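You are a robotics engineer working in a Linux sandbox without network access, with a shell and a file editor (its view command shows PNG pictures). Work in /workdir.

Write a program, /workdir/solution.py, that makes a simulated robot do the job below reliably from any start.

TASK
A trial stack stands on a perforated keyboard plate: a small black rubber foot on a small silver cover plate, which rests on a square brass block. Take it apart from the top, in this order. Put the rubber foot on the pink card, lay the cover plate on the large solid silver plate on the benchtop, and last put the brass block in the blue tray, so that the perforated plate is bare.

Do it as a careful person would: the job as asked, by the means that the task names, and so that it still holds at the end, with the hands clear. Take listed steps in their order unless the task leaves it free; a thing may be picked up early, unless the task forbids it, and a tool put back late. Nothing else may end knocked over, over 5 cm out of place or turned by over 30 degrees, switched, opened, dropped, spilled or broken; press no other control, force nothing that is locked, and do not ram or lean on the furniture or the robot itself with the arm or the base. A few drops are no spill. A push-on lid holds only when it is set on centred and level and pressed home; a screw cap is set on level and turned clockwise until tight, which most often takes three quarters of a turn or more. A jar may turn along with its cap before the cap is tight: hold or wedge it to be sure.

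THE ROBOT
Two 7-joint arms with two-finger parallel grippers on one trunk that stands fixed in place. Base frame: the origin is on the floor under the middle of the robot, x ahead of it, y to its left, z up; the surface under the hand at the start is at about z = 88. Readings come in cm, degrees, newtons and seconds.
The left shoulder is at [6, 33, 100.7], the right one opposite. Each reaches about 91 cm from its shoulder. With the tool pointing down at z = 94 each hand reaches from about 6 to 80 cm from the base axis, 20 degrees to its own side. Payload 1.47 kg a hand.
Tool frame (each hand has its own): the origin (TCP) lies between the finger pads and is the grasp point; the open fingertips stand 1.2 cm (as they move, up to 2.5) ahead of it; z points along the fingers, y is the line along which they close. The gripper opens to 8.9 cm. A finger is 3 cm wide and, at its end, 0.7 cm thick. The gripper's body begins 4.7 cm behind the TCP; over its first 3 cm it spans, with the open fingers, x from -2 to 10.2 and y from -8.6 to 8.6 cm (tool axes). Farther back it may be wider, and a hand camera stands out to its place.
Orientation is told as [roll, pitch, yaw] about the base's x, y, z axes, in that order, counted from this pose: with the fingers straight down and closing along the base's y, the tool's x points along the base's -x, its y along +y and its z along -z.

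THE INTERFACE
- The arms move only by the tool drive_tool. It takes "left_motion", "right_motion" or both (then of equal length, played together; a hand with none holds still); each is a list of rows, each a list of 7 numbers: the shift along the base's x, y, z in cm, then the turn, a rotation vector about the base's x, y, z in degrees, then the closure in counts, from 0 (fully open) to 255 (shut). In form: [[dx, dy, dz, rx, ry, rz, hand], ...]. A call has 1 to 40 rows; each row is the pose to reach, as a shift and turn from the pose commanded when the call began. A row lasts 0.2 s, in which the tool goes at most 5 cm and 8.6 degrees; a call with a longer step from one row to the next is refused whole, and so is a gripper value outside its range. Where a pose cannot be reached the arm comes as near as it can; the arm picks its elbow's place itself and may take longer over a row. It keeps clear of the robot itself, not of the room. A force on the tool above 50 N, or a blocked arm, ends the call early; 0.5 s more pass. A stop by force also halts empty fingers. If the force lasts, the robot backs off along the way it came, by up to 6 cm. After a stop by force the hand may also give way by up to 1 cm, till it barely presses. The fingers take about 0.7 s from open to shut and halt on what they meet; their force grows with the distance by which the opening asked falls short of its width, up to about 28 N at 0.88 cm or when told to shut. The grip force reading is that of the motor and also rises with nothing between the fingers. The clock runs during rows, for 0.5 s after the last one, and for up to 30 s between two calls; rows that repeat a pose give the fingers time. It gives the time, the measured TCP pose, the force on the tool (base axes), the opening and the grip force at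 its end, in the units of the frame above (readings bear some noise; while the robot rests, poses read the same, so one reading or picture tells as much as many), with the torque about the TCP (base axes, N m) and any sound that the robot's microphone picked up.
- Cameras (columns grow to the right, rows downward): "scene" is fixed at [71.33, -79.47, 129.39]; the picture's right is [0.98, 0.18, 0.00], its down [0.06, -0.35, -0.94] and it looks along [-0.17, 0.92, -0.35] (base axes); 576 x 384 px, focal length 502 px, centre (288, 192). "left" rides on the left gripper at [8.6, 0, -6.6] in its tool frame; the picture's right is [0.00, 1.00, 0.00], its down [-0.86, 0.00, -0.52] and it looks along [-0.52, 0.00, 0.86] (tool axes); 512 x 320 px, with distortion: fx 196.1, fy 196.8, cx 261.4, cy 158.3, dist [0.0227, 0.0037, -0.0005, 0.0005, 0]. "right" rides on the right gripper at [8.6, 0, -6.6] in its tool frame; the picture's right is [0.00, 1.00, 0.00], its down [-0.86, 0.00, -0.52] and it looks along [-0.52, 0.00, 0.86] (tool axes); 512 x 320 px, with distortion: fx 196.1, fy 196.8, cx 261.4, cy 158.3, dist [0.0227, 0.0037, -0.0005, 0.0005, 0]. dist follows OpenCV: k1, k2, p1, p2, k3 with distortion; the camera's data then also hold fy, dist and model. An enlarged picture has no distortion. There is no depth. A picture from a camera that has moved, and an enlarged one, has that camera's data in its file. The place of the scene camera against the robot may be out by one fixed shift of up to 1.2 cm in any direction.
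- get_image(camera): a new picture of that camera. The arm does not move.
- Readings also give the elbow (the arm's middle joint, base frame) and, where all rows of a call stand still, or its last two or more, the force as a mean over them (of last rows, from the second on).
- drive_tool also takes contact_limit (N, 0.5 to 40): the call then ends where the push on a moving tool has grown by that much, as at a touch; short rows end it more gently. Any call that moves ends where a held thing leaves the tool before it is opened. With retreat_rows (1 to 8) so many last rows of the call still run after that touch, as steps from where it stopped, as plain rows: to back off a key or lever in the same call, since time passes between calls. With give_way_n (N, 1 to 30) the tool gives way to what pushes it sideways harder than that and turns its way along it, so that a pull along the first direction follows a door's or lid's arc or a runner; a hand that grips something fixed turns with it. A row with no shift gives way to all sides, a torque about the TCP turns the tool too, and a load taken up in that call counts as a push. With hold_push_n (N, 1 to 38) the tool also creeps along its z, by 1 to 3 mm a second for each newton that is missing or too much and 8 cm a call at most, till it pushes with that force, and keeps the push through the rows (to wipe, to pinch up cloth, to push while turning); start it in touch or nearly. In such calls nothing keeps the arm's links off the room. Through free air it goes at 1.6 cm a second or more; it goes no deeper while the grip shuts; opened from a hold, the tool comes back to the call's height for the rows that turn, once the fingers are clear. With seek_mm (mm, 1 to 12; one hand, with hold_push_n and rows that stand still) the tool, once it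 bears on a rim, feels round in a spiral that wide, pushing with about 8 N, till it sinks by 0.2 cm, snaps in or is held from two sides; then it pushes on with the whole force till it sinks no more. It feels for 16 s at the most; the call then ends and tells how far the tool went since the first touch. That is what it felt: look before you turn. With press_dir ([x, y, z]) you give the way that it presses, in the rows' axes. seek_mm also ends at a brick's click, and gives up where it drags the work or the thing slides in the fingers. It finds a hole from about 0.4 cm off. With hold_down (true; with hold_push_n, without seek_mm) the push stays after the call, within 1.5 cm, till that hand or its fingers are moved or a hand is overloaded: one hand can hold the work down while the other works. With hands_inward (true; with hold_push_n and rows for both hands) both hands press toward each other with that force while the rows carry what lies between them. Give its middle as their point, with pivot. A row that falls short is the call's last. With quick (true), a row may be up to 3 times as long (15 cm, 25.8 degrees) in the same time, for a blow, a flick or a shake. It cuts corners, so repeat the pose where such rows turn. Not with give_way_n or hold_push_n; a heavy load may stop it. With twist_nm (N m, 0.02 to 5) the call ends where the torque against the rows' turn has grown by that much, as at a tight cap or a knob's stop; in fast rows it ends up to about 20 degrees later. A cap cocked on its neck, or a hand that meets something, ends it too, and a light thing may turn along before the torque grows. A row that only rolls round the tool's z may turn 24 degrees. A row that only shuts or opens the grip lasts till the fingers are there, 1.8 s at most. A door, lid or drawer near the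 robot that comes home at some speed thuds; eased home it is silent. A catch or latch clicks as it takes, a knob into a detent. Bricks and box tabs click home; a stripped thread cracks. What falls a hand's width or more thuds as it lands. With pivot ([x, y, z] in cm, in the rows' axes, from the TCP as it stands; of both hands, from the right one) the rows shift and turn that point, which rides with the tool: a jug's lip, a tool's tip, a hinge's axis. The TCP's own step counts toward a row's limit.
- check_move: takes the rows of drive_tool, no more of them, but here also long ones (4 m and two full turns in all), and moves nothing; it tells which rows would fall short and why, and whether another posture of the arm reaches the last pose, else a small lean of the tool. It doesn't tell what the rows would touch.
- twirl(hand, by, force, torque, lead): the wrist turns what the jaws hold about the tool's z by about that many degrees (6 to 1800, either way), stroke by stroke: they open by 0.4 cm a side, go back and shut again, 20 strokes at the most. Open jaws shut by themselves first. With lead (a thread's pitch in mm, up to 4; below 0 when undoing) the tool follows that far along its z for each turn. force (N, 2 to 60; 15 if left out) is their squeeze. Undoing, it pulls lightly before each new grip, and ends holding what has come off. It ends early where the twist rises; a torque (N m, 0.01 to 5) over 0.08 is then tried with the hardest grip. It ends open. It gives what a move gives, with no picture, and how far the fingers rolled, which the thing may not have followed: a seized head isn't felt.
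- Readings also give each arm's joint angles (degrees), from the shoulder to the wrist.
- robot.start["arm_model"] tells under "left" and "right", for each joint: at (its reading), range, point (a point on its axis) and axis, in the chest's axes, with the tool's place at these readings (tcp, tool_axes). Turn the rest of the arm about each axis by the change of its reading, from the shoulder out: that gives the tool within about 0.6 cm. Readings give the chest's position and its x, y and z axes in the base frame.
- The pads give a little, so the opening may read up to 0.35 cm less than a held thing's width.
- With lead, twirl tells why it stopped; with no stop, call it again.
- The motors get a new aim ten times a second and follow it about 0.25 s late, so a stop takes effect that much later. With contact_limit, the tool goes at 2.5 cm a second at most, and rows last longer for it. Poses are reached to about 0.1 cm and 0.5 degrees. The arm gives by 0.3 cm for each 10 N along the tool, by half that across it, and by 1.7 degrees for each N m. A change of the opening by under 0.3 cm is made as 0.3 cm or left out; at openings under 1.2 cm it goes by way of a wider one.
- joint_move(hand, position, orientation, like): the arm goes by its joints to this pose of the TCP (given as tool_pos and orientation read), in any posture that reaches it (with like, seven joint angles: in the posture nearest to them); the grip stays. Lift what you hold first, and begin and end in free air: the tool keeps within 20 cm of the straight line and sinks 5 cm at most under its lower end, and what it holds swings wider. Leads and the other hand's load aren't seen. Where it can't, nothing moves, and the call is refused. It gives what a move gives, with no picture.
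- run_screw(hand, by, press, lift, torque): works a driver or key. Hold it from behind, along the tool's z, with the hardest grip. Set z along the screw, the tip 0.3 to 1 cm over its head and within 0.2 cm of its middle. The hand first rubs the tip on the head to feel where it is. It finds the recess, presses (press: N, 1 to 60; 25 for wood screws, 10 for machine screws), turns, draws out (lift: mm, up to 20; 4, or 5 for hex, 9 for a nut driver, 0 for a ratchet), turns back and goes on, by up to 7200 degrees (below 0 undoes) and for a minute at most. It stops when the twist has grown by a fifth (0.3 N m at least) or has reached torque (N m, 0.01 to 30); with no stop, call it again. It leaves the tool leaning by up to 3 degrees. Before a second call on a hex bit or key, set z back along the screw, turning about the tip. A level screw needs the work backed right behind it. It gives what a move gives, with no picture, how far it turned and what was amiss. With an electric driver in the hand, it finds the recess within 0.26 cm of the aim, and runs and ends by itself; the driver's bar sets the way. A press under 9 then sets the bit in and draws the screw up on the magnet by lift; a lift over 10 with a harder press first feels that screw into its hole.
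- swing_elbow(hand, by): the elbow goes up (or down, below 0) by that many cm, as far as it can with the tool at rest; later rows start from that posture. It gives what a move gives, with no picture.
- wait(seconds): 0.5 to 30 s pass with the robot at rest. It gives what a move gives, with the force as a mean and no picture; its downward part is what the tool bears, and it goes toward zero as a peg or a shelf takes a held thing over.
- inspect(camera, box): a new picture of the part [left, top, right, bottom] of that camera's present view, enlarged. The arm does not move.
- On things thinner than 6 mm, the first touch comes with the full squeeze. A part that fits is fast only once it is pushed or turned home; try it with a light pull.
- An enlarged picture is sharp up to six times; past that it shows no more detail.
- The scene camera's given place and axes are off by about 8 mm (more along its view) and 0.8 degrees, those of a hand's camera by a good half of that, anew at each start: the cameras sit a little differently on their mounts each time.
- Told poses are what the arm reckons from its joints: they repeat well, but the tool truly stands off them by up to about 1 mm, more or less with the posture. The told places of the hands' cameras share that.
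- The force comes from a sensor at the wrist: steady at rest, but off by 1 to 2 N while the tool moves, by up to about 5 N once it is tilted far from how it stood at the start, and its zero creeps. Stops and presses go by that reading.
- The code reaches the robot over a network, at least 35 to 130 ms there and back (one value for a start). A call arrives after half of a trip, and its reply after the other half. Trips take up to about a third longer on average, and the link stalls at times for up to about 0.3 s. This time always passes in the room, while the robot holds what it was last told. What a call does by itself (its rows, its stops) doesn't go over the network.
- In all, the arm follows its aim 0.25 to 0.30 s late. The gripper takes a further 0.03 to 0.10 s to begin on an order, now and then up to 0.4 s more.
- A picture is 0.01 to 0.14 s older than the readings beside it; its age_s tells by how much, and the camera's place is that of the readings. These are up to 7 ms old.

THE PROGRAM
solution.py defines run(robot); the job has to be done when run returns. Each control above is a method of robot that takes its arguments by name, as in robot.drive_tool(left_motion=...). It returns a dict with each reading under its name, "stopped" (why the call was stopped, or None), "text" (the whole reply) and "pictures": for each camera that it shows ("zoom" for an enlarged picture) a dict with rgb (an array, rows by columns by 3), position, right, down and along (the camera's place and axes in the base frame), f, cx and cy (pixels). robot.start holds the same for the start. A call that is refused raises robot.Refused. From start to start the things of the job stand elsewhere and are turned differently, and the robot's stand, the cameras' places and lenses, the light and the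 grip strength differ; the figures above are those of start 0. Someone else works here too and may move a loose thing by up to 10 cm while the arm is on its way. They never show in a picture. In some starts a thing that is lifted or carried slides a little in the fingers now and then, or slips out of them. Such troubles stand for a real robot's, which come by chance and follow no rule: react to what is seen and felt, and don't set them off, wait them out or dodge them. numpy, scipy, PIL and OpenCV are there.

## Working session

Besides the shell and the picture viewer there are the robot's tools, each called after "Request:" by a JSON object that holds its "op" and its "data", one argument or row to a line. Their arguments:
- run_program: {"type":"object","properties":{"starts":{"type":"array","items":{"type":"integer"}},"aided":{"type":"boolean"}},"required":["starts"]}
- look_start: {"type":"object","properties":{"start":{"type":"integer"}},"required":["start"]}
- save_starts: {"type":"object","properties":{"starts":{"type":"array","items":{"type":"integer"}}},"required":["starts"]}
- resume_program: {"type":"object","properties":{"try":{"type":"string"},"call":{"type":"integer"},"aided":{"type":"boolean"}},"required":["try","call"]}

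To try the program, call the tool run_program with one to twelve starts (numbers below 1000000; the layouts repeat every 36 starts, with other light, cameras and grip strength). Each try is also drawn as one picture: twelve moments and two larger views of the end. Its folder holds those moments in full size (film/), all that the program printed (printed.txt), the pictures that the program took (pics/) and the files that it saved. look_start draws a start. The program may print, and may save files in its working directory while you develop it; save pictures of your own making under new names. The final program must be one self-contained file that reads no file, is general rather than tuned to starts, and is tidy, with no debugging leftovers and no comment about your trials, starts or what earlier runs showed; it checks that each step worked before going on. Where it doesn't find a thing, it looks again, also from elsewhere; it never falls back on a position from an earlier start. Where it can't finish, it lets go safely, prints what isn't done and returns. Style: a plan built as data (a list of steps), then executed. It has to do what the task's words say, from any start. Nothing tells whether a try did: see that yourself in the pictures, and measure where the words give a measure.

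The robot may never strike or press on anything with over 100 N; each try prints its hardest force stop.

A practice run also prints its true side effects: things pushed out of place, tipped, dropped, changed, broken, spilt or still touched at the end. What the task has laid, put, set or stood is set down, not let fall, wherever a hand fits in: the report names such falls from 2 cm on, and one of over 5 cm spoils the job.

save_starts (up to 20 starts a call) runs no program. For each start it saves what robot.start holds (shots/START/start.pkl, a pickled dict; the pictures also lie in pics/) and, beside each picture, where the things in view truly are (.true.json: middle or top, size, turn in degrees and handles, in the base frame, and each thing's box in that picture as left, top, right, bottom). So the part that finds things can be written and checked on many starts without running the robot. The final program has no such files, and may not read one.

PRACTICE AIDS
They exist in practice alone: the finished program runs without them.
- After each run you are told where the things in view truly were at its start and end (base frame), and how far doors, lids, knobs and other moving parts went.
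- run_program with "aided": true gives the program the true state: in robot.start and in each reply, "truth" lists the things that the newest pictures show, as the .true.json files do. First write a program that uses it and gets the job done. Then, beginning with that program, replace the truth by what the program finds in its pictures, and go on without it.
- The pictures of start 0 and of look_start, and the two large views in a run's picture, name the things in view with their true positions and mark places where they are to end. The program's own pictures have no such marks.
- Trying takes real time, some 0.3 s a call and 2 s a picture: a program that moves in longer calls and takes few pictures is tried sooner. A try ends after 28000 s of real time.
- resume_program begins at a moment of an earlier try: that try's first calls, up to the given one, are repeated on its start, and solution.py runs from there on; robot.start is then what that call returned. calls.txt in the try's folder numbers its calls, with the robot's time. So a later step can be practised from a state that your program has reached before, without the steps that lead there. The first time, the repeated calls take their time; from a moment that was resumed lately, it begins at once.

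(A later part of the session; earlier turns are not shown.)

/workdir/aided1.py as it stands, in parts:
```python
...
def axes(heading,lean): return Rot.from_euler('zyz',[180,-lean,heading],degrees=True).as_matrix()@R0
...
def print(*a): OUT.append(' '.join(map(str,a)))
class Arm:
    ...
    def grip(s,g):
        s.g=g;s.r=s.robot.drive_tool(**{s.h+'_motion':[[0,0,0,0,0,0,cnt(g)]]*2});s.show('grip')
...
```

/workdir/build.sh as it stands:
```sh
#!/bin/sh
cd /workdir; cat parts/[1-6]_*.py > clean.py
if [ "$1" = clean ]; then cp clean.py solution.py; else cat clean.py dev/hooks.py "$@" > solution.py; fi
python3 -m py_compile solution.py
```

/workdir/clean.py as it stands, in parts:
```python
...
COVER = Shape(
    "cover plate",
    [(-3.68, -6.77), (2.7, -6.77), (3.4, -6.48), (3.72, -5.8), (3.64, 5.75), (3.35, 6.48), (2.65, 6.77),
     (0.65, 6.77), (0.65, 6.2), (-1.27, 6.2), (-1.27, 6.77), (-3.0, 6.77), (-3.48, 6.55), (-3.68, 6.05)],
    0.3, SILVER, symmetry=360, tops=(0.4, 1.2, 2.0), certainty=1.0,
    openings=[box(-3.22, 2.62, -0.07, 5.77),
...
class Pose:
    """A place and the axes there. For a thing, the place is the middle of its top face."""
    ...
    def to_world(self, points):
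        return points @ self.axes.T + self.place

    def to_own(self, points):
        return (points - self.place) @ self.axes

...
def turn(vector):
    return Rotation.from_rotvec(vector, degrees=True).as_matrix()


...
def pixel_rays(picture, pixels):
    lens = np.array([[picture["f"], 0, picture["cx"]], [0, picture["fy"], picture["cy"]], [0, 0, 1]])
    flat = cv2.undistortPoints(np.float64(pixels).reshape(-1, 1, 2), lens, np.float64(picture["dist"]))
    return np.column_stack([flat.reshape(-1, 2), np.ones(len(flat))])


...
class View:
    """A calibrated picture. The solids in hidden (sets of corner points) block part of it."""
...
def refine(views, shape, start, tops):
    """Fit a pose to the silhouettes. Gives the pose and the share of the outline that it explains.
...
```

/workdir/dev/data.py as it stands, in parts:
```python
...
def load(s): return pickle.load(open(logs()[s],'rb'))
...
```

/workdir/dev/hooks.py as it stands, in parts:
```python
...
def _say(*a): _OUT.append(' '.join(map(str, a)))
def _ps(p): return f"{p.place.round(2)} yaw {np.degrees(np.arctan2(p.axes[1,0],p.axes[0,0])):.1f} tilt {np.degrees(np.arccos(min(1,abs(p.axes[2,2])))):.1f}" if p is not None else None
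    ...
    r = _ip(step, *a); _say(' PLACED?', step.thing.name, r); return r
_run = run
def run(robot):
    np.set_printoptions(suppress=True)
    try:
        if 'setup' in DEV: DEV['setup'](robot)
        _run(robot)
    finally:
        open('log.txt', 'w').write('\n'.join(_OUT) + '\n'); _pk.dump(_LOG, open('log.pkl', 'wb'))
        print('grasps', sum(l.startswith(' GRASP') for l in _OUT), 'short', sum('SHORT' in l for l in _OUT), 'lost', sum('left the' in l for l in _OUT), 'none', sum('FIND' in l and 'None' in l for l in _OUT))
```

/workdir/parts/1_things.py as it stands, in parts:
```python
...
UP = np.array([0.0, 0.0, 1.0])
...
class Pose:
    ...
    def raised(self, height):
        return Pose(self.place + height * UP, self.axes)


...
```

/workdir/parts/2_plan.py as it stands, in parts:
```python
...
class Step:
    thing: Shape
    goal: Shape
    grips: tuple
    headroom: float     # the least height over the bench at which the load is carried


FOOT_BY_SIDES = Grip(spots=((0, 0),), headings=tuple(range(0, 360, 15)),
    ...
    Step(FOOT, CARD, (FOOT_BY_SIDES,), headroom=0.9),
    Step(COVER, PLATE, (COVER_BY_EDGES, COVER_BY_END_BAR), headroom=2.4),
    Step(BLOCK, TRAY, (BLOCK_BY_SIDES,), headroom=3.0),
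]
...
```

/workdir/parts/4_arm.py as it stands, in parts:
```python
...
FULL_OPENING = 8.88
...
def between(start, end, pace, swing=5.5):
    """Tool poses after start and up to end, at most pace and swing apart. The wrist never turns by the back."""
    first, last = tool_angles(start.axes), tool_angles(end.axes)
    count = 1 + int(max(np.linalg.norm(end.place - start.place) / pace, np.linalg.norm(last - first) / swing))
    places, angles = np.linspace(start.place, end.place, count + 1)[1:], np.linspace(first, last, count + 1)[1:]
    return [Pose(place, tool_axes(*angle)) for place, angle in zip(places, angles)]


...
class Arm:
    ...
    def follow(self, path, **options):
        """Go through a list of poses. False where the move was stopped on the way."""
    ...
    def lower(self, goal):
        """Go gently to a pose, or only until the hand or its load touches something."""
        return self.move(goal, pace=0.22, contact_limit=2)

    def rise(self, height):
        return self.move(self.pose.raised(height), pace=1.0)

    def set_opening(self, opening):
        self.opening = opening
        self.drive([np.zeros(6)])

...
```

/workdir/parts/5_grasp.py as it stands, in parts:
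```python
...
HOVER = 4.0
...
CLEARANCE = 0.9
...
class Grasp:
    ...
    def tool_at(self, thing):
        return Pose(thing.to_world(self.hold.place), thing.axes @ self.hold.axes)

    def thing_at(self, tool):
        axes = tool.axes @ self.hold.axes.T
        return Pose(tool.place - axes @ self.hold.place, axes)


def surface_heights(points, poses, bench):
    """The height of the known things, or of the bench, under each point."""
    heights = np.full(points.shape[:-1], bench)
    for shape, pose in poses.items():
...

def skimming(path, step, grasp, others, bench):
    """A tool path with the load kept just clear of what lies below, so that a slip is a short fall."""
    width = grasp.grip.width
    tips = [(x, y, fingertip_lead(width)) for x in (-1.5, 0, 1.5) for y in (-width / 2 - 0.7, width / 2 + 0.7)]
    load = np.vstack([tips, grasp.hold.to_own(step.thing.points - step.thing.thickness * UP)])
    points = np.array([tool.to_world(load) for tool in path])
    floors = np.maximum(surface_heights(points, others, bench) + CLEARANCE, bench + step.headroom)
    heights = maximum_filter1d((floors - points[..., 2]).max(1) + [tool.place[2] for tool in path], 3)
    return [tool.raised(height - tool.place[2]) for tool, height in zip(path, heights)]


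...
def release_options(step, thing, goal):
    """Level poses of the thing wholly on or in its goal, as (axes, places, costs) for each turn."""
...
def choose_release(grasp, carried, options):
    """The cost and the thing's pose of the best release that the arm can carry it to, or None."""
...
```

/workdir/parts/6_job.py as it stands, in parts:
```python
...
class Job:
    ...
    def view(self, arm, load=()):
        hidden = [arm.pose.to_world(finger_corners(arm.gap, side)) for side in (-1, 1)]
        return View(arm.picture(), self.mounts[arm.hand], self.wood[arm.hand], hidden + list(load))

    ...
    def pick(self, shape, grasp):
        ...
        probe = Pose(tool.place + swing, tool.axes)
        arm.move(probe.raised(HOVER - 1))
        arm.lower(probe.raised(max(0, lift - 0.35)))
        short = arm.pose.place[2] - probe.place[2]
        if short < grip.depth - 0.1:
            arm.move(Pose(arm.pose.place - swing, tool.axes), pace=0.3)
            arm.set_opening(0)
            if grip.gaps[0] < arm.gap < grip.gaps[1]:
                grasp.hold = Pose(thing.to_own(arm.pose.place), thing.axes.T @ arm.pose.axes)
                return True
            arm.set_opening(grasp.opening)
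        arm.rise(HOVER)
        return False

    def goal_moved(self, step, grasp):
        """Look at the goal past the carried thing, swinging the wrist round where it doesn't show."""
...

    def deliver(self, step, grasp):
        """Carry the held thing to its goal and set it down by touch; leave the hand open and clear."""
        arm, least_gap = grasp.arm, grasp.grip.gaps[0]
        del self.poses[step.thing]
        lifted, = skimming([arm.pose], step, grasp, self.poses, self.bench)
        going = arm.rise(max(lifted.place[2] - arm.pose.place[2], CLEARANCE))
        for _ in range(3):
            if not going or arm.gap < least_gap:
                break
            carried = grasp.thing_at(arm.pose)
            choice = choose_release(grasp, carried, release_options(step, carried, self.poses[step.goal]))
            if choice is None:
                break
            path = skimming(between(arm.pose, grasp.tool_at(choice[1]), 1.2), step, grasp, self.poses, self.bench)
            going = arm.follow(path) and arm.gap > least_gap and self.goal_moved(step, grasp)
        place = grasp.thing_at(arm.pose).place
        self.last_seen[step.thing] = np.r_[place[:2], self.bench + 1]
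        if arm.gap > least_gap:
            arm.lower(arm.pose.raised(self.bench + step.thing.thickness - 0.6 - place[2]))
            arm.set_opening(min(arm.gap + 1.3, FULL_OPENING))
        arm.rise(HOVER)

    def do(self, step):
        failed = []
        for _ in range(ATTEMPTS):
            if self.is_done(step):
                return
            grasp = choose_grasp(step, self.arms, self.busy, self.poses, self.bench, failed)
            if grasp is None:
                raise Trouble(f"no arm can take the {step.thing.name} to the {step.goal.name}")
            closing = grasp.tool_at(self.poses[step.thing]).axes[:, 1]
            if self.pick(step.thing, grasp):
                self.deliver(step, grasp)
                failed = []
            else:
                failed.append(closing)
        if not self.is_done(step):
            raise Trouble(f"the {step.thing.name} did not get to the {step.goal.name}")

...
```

View /workdir/v/a.png

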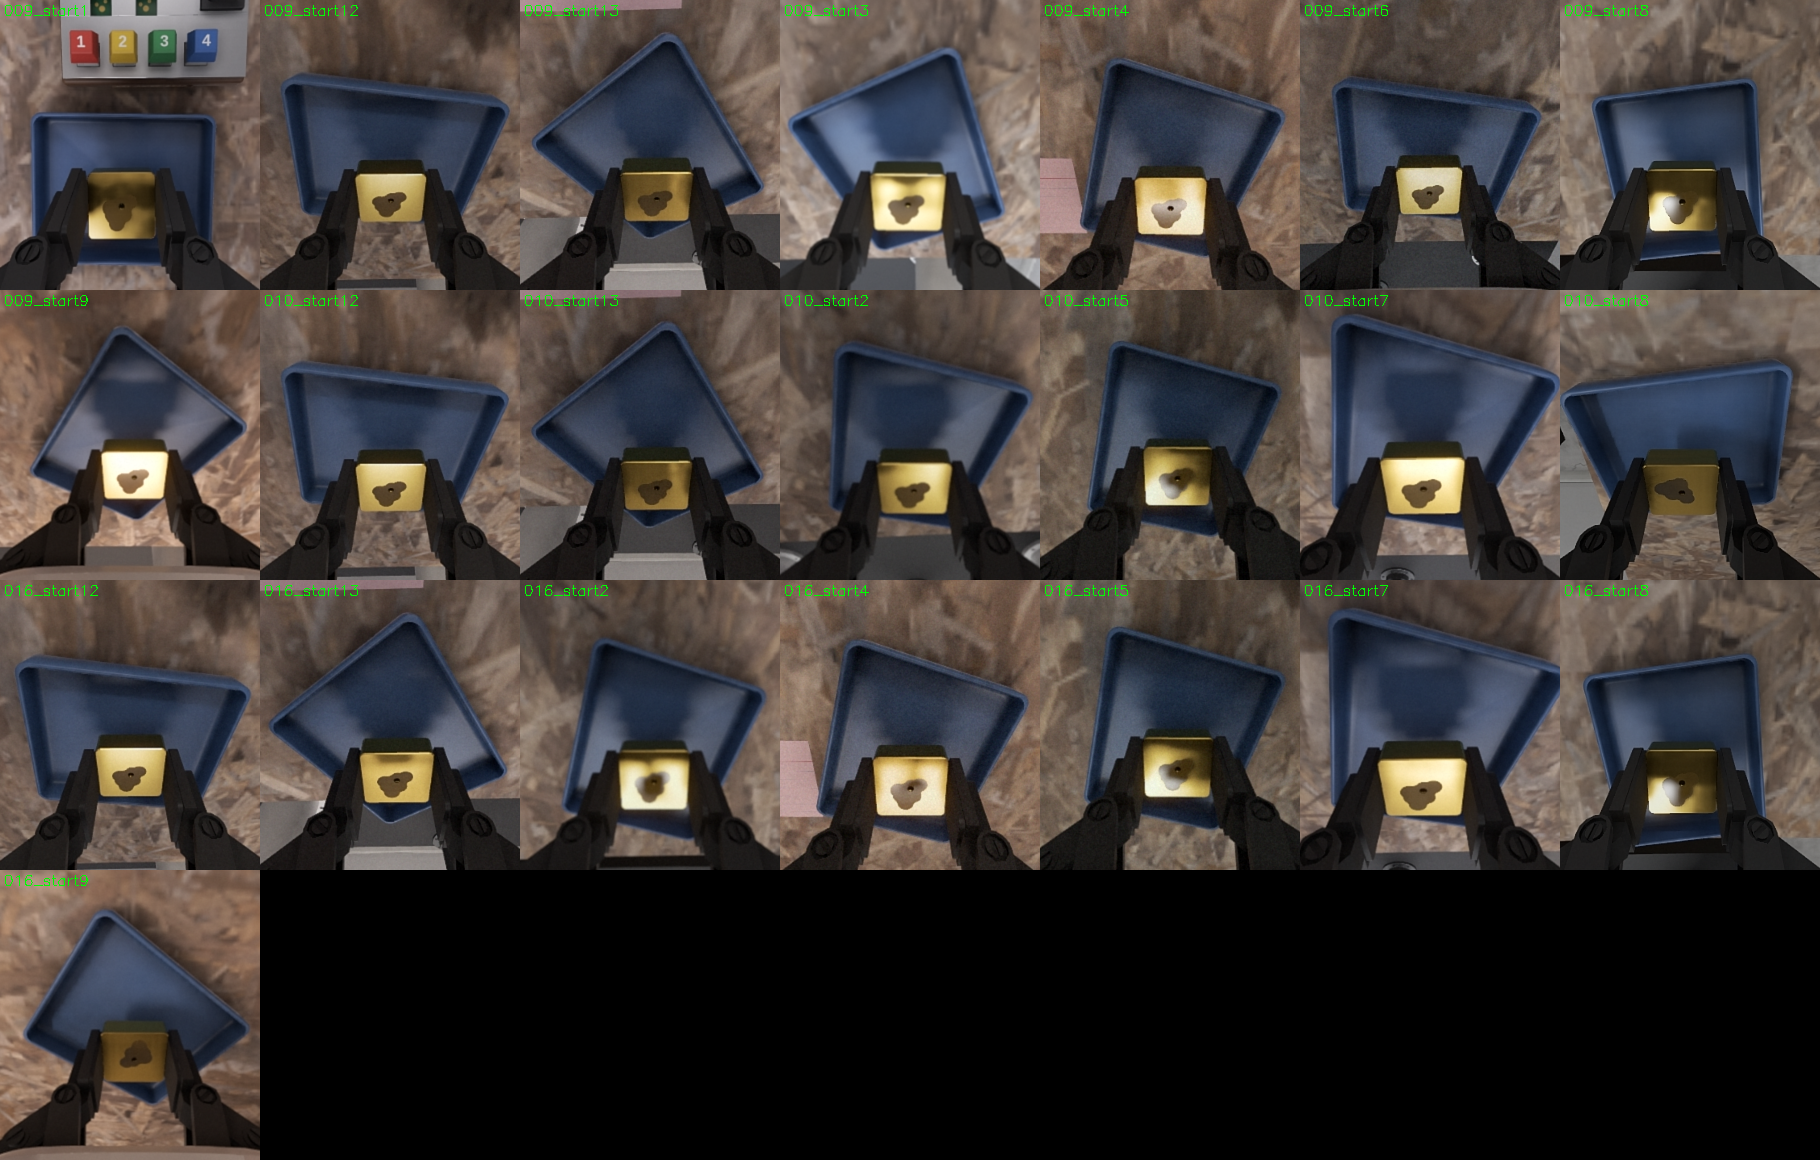

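```bash
cd /workdir && cat > dev/hang.py <<'E'
import sys,pickle,glob,time;sys.path.insert(0,'/workdir')
from clean import *
np.set_printoptions(suppress=True,precision=2)
def rigid(a,b):
    R=Rotation.align_vectors(b-b.mean(0),a-a.mean(0))[0].as_matrix();return Pose(b.mean(0)-R@a.mean(0),R)
outline=np.array([(*p,z) for p in COVER.outline for z in (0.2,-0.5)])*[1.1,1.1,1]
for d in sorted(sum([glob.glob(p) for p in sys.argv[1:]],[])):
    for l in pickle.load(open(d+'/log.pkl','rb')):
        if l['shape']=='solid plate' and len(l['views'][-1][1][2])==3:
            pic,(m,w,h)=l['views'][-1]
            pose=rigid(outline,h[2]);v=View(pic,m,w,h[:2]);y=np.array(pic['right']);pivot=pose.to_world(np.array([0,-.8,0]))
            out=[];t=time.time()
            for a in range(-32,33,8):
                S=turn(a*y);p,e=refine([v],COVER,Pose(pivot+S@(pose.place-pivot),S@pose.axes),COVER.tops)
                out.append((round(e,2),a,round(Rotation.from_matrix(p.axes@pose.axes.T).as_rotvec(degrees=True)@y,1),p))
            b=max(out,key=lambda o:o[0])
            print(d[5:],'best',b[:3],pose.to_own(b[3].place),'at0',out[4][:3],'others',max([o[0] for o in out if abs(o[2]-b[2])>6]),round(time.time()-t,2))
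E
python3 dev/hang.py 'runs/009*' 'runs/010*' 'runs/016*' | sed 's/np.float64//g'
```

```text
009_start1 best ((0.97), -16, (-0.2)) [-0.11  0.04 -0.02] at0 ((0.97), 0, (0.5)) others 0.82 0.14
009_start12 best ((0.91), -16, (-0.4)) [ 0.07 -0.28 -0.18] at0 ((0.9), 0, (-0.3)) others 0.81 0.16
009_start13 best ((0.94), -32, (-0.5)) [ 0.01  0.04 -0.03] at0 ((0.93), 0, (-0.2)) others 0.56 0.14
009_start3 best ((0.96), -8, (2.4)) [-0.01 -0.32 -0.1 ] at0 ((0.94), 0, (2.4)) others 0.6 0.14
009_start4 best ((0.99), 8, (-0.1)) [-0.05  0.13  0.15] at0 ((0.98), 0, (-0.4)) others 0.85 0.14
009_start6 best ((0.93), -24, (-0.5)) [-0.08  0.1   0.03] at0 ((0.92), 0, (0.2)) others 0.8 0.14
009_start8 best ((0.95), -16, (-0.2)) [-0.06  0.02 -0.  ] at0 ((0.95), 0, (-0.1)) others 0.6 0.14
009_start9 best ((0.97), 0, (-0.1)) [0.05 0.02 0.09] at0 ((0.97), 0, (-0.1)) others 0.6 0.14
010_start12 best ((0.96), -16, (0.2)) [-0.11  0.05 -0.02] at0 ((0.96), 0, (0.2)) others 0.68 0.14
010_start13 best ((0.9), -8, (3.9)) [-0.09 -0.12 -0.37] at0 ((0.86), 0, (4.2)) others 0.68 0.14
010_start2 best ((0.91), 16, (0.7)) [-0.1  -0.03 -0.01] at0 ((0.89), 0, (-0.9)) others 0.74 0.14
010_start5 best ((0.93), -8, (-0.0)) [ 0.12 -0.15 -0.42] at0 ((0.93), 0, (0.0)) others 0.73 0.13
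010_start7 best ((0.94), -16, (-0.3)) [ 0.06 -0.03 -0.01] at0 ((0.94), 0, (-0.3)) others 0.67 0.14
010_start8 best ((0.97), -8, (-0.4)) [0.   0.13 0.14] at0 ((0.97), 0, (-0.4)) others 0.67 0.13
016_start12 best ((0.96), -24, (-0.3)) [-0.07  0.09 -0.02] at0 ((0.95), 0, (-0.1)) others 0.58 0.13
016_start13 best ((0.86), -32, (-0.9)) [-0.    0.01  0.07] at0 ((0.86), 0, (-0.2)) others 0.51 0.13
016_start2 best ((0.97), 24, (0.7)) [-0.08  0.04  0.  ] at0 ((0.95), 0, (-0.8)) others 0.83 0.14
016_start4 best ((0.98), -8, (-1.3)) [-0.01  0.12  0.03] at0 ((0.96), 0, (-1.0)) others 0.85 0.14
016_start5 best ((0.93), 0, (-0.8)) [0.   0.09 0.13] at0 ((0.93), 0, (-0.8)) others 0.85 0.15
016_start7 best ((0.96), -8, (-0.5)) [ 0.11  0.05 -0.04] at0 ((0.96), 0, (-0.5)) others 0.71 0.14
016_start8 best ((0.91), 0, (-0.5)) [0.   0.03 0.11] at0 ((0.91), 0, (-0.5)) others 0.7 0.14
016_start9 best ((0.93), -8, (-15.5)) [ 0.01 -0.05 -1.15] at0 ((0.58), 0, (-6.3)) others 0.66 0.14
016_start9 best ((0.96), -16, (-15.3)) [-0.1  -0.08 -1.07] at0 ((0.96), 0, (-14.1)) others 0.69 0.14
016_start9 best ((0.95), -8, (-15.6)) [ 0.05  0.04 -1.02] at0 ((0.94), 0, (-14.8)) others 0.68 0.14
016_start9 best ((0.96), -8, (-10.0)) [ 0.08  0.03 -0.97] at0 ((0.96), 0, (-10.0)) others 0.75 0.13
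016_start9 best ((0.93), 0, (-8.6)) [ 0.03  0.07 -0.89] at0 ((0.93), 0, (-8.6)) others 0.7 0.14
016_start9 best ((0.95), -8, (-8.8)) [ 0.01  0.05 -0.82] at0 ((0.91), 0, (-8.0)) others 0.65 0.14
```

```bash
cd /workdir && python3 - <<'E'
def sub(f, a, b):
    s=open(f).read(); assert s.count(a)==1,(f,a,s.count(a)); open(f,'w').write(s.replace(a,b))
sub('parts/2_plan.py','''    headroom: float     # the least height over the bench at which the load is carried
''','''    headroom: float         # the least height over the bench at which the load is carried
    watched: bool = False   # for a long thing, whose end would catch if it swung between the pads
''')
sub('parts/2_plan.py','headroom=2.4)','headroom=2.8, watched=True)')
sub('parts/2_plan.py','headroom=3.0)','headroom=3.5)')
sub('parts/5_grasp.py','''        return Pose(tool.place - axes @ self.hold.place, axes)
''','''        return Pose(tool.place - axes @ self.hold.place, axes)

    def note(self, thing):
        """Record how the thing, at this pose, really sits in the hand."""
        self.hold = Pose(thing.to_own(self.arm.pose.place), thing.axes.T @ self.arm.pose.axes)
''')
sub('parts/5_grasp.py','def skimming(path, step, grasp, others, bench):','def skimming(path, shape, grasp, others, bench, lowest):')
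sub('parts/5_grasp.py','step.thing.points - step.thing.thickness * UP','shape.points - shape.thickness * UP')
sub('parts/5_grasp.py','bench + step.headroom)','lowest)')
sub('parts/6_job.py','grasp.hold = Pose(thing.to_own(arm.pose.place), thing.axes.T @ arm.pose.axes)','grasp.note(thing)')
s=open('parts/6_job.py').read()
i=s.index('    def deliver'); j=s.index('    def do(self')
s=s[:i]+'''    def has_slid(self, shape, grasp):
        """Look at the held thing, and note how it hangs if it has slid or swung between the pads."""
        tool, views = grasp.arm.pose, [self.view(grasp.arm)]
        before = grasp.thing_at(tool)
        pivot = before.to_world(np.r_[grasp.grip.spots[0], 0])
        swings = [turn(angle * tool.axes[:, 1]) for angle in range(-48, 49, 8)]
        starts = [Pose(pivot + swing @ (before.place - pivot), swing @ before.axes) for swing in swings]
        now, explained = max((refine(views, shape, start, shape.tops) for start in starts), key=lambda fit: fit[1])
        if explained < 0.75 or np.abs(now.to_world(shape.points) - before.to_world(shape.points)).max() < 0.8:
            return False
        grasp.note(now)
        return True

    def carry(self, step, grasp, lowest):
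        """Lift the held thing and take it over its goal. True where the way has to be planned afresh."""
        arm, carried = grasp.arm, grasp.thing_at(grasp.arm.pose)
        choice = choose_release(grasp, carried, release_options(step, carried, self.poses[step.goal]))
        if choice is None:
            return False
        path = [arm.pose] + between(arm.pose, grasp.tool_at(choice[1]), 1.2)
        lifted, *path = skimming(path, step.thing, grasp, self.poses, self.bench, lowest)
        rows = 5 if step.watched else len(path)
        for leg in [between(arm.pose, lifted, 0.7)] + [path[i:i + rows] for i in range(0, len(path), rows)]:
            if not arm.follow(leg) or arm.gap < grasp.grip.gaps[0]:
                return False
            if step.watched and self.has_slid(step.thing, grasp):
                return True
        return self.goal_moved(step, grasp)

    def deliver(self, step, grasp):
        """Carry the held thing as far as it goes and set it down by touch; leave the hand open and clear."""
        arm, shape = grasp.arm, step.thing
        underside = self.poses.pop(shape).place - shape.thickness * UP
        lowest = self.bench + step.headroom
        if underside[2] > surface_heights(underside[None], self.poses, self.bench)[0] + 0.6:
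            lowest = max(lowest, underside[2] + CLEARANCE)      # it lies on something of unknown extent
        for _ in range(5):
            if not self.carry(step, grasp, lowest):
                break
        place = grasp.thing_at(arm.pose).place
        self.last_seen[shape] = np.r_[place[:2], self.bench + 1]
        if arm.gap > grasp.grip.gaps[0]:
            arm.lower(arm.pose.raised(self.bench + shape.thickness - 0.6 - place[2]))
            arm.set_opening(min(arm.gap + 1.3, FULL_OPENING))
        arm.rise(HOVER)

'''+s[j:]
open('parts/6_job.py','w').write(s)
sub('dev/hooks.py','_run = run\n','''_hs = Job.has_slid
def _h(s, shape, grasp):
    b = grasp.thing_at(grasp.arm.pose); r = _hs(s, shape, grasp)
    if r: _say(' SLID', _ps(b), '->', _ps(grasp.thing_at(grasp.arm.pose)))
    return r
Job.has_slid = _h
_run = run
''')
sub('dev/hooks.py',"'none', sum(","'slid', sum(l.startswith(' SLID') for l in _OUT), 'none', sum(")
E
./build.sh
```

```text
(no output)
```

```bash
cd /workdir && python3 - <<'E'
def sub(f, a, b):
    s=open(f).read(); assert s.count(a)==1,(f,a,s.count(a)); open(f,'w').write(s.replace(a,b))
sub('parts/6_job.py','''        underside = self.poses.pop(shape).place - shape.thickness * UP
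        lowest = self.bench + step.headroom
        if underside[2] > surface_heights(underside[None], self.poses, self.bench)[0] + 0.6:
            lowest = max(lowest, underside[2] + CLEARANCE)      # it lies on something of unknown extent
''','''        base = self.poses.pop(shape).to_world(shape.points - shape.thickness * UP)
        lowest = self.bench + step.headroom
        if base[:, 2].min() > surface_heights(base, self.poses, self.bench).max() + 0.6:
            lowest = max(lowest, base[:, 2].min() + CLEARANCE)      # it lies on something of unknown extent
''')
E
./build.sh
```

```text
(no output)
```

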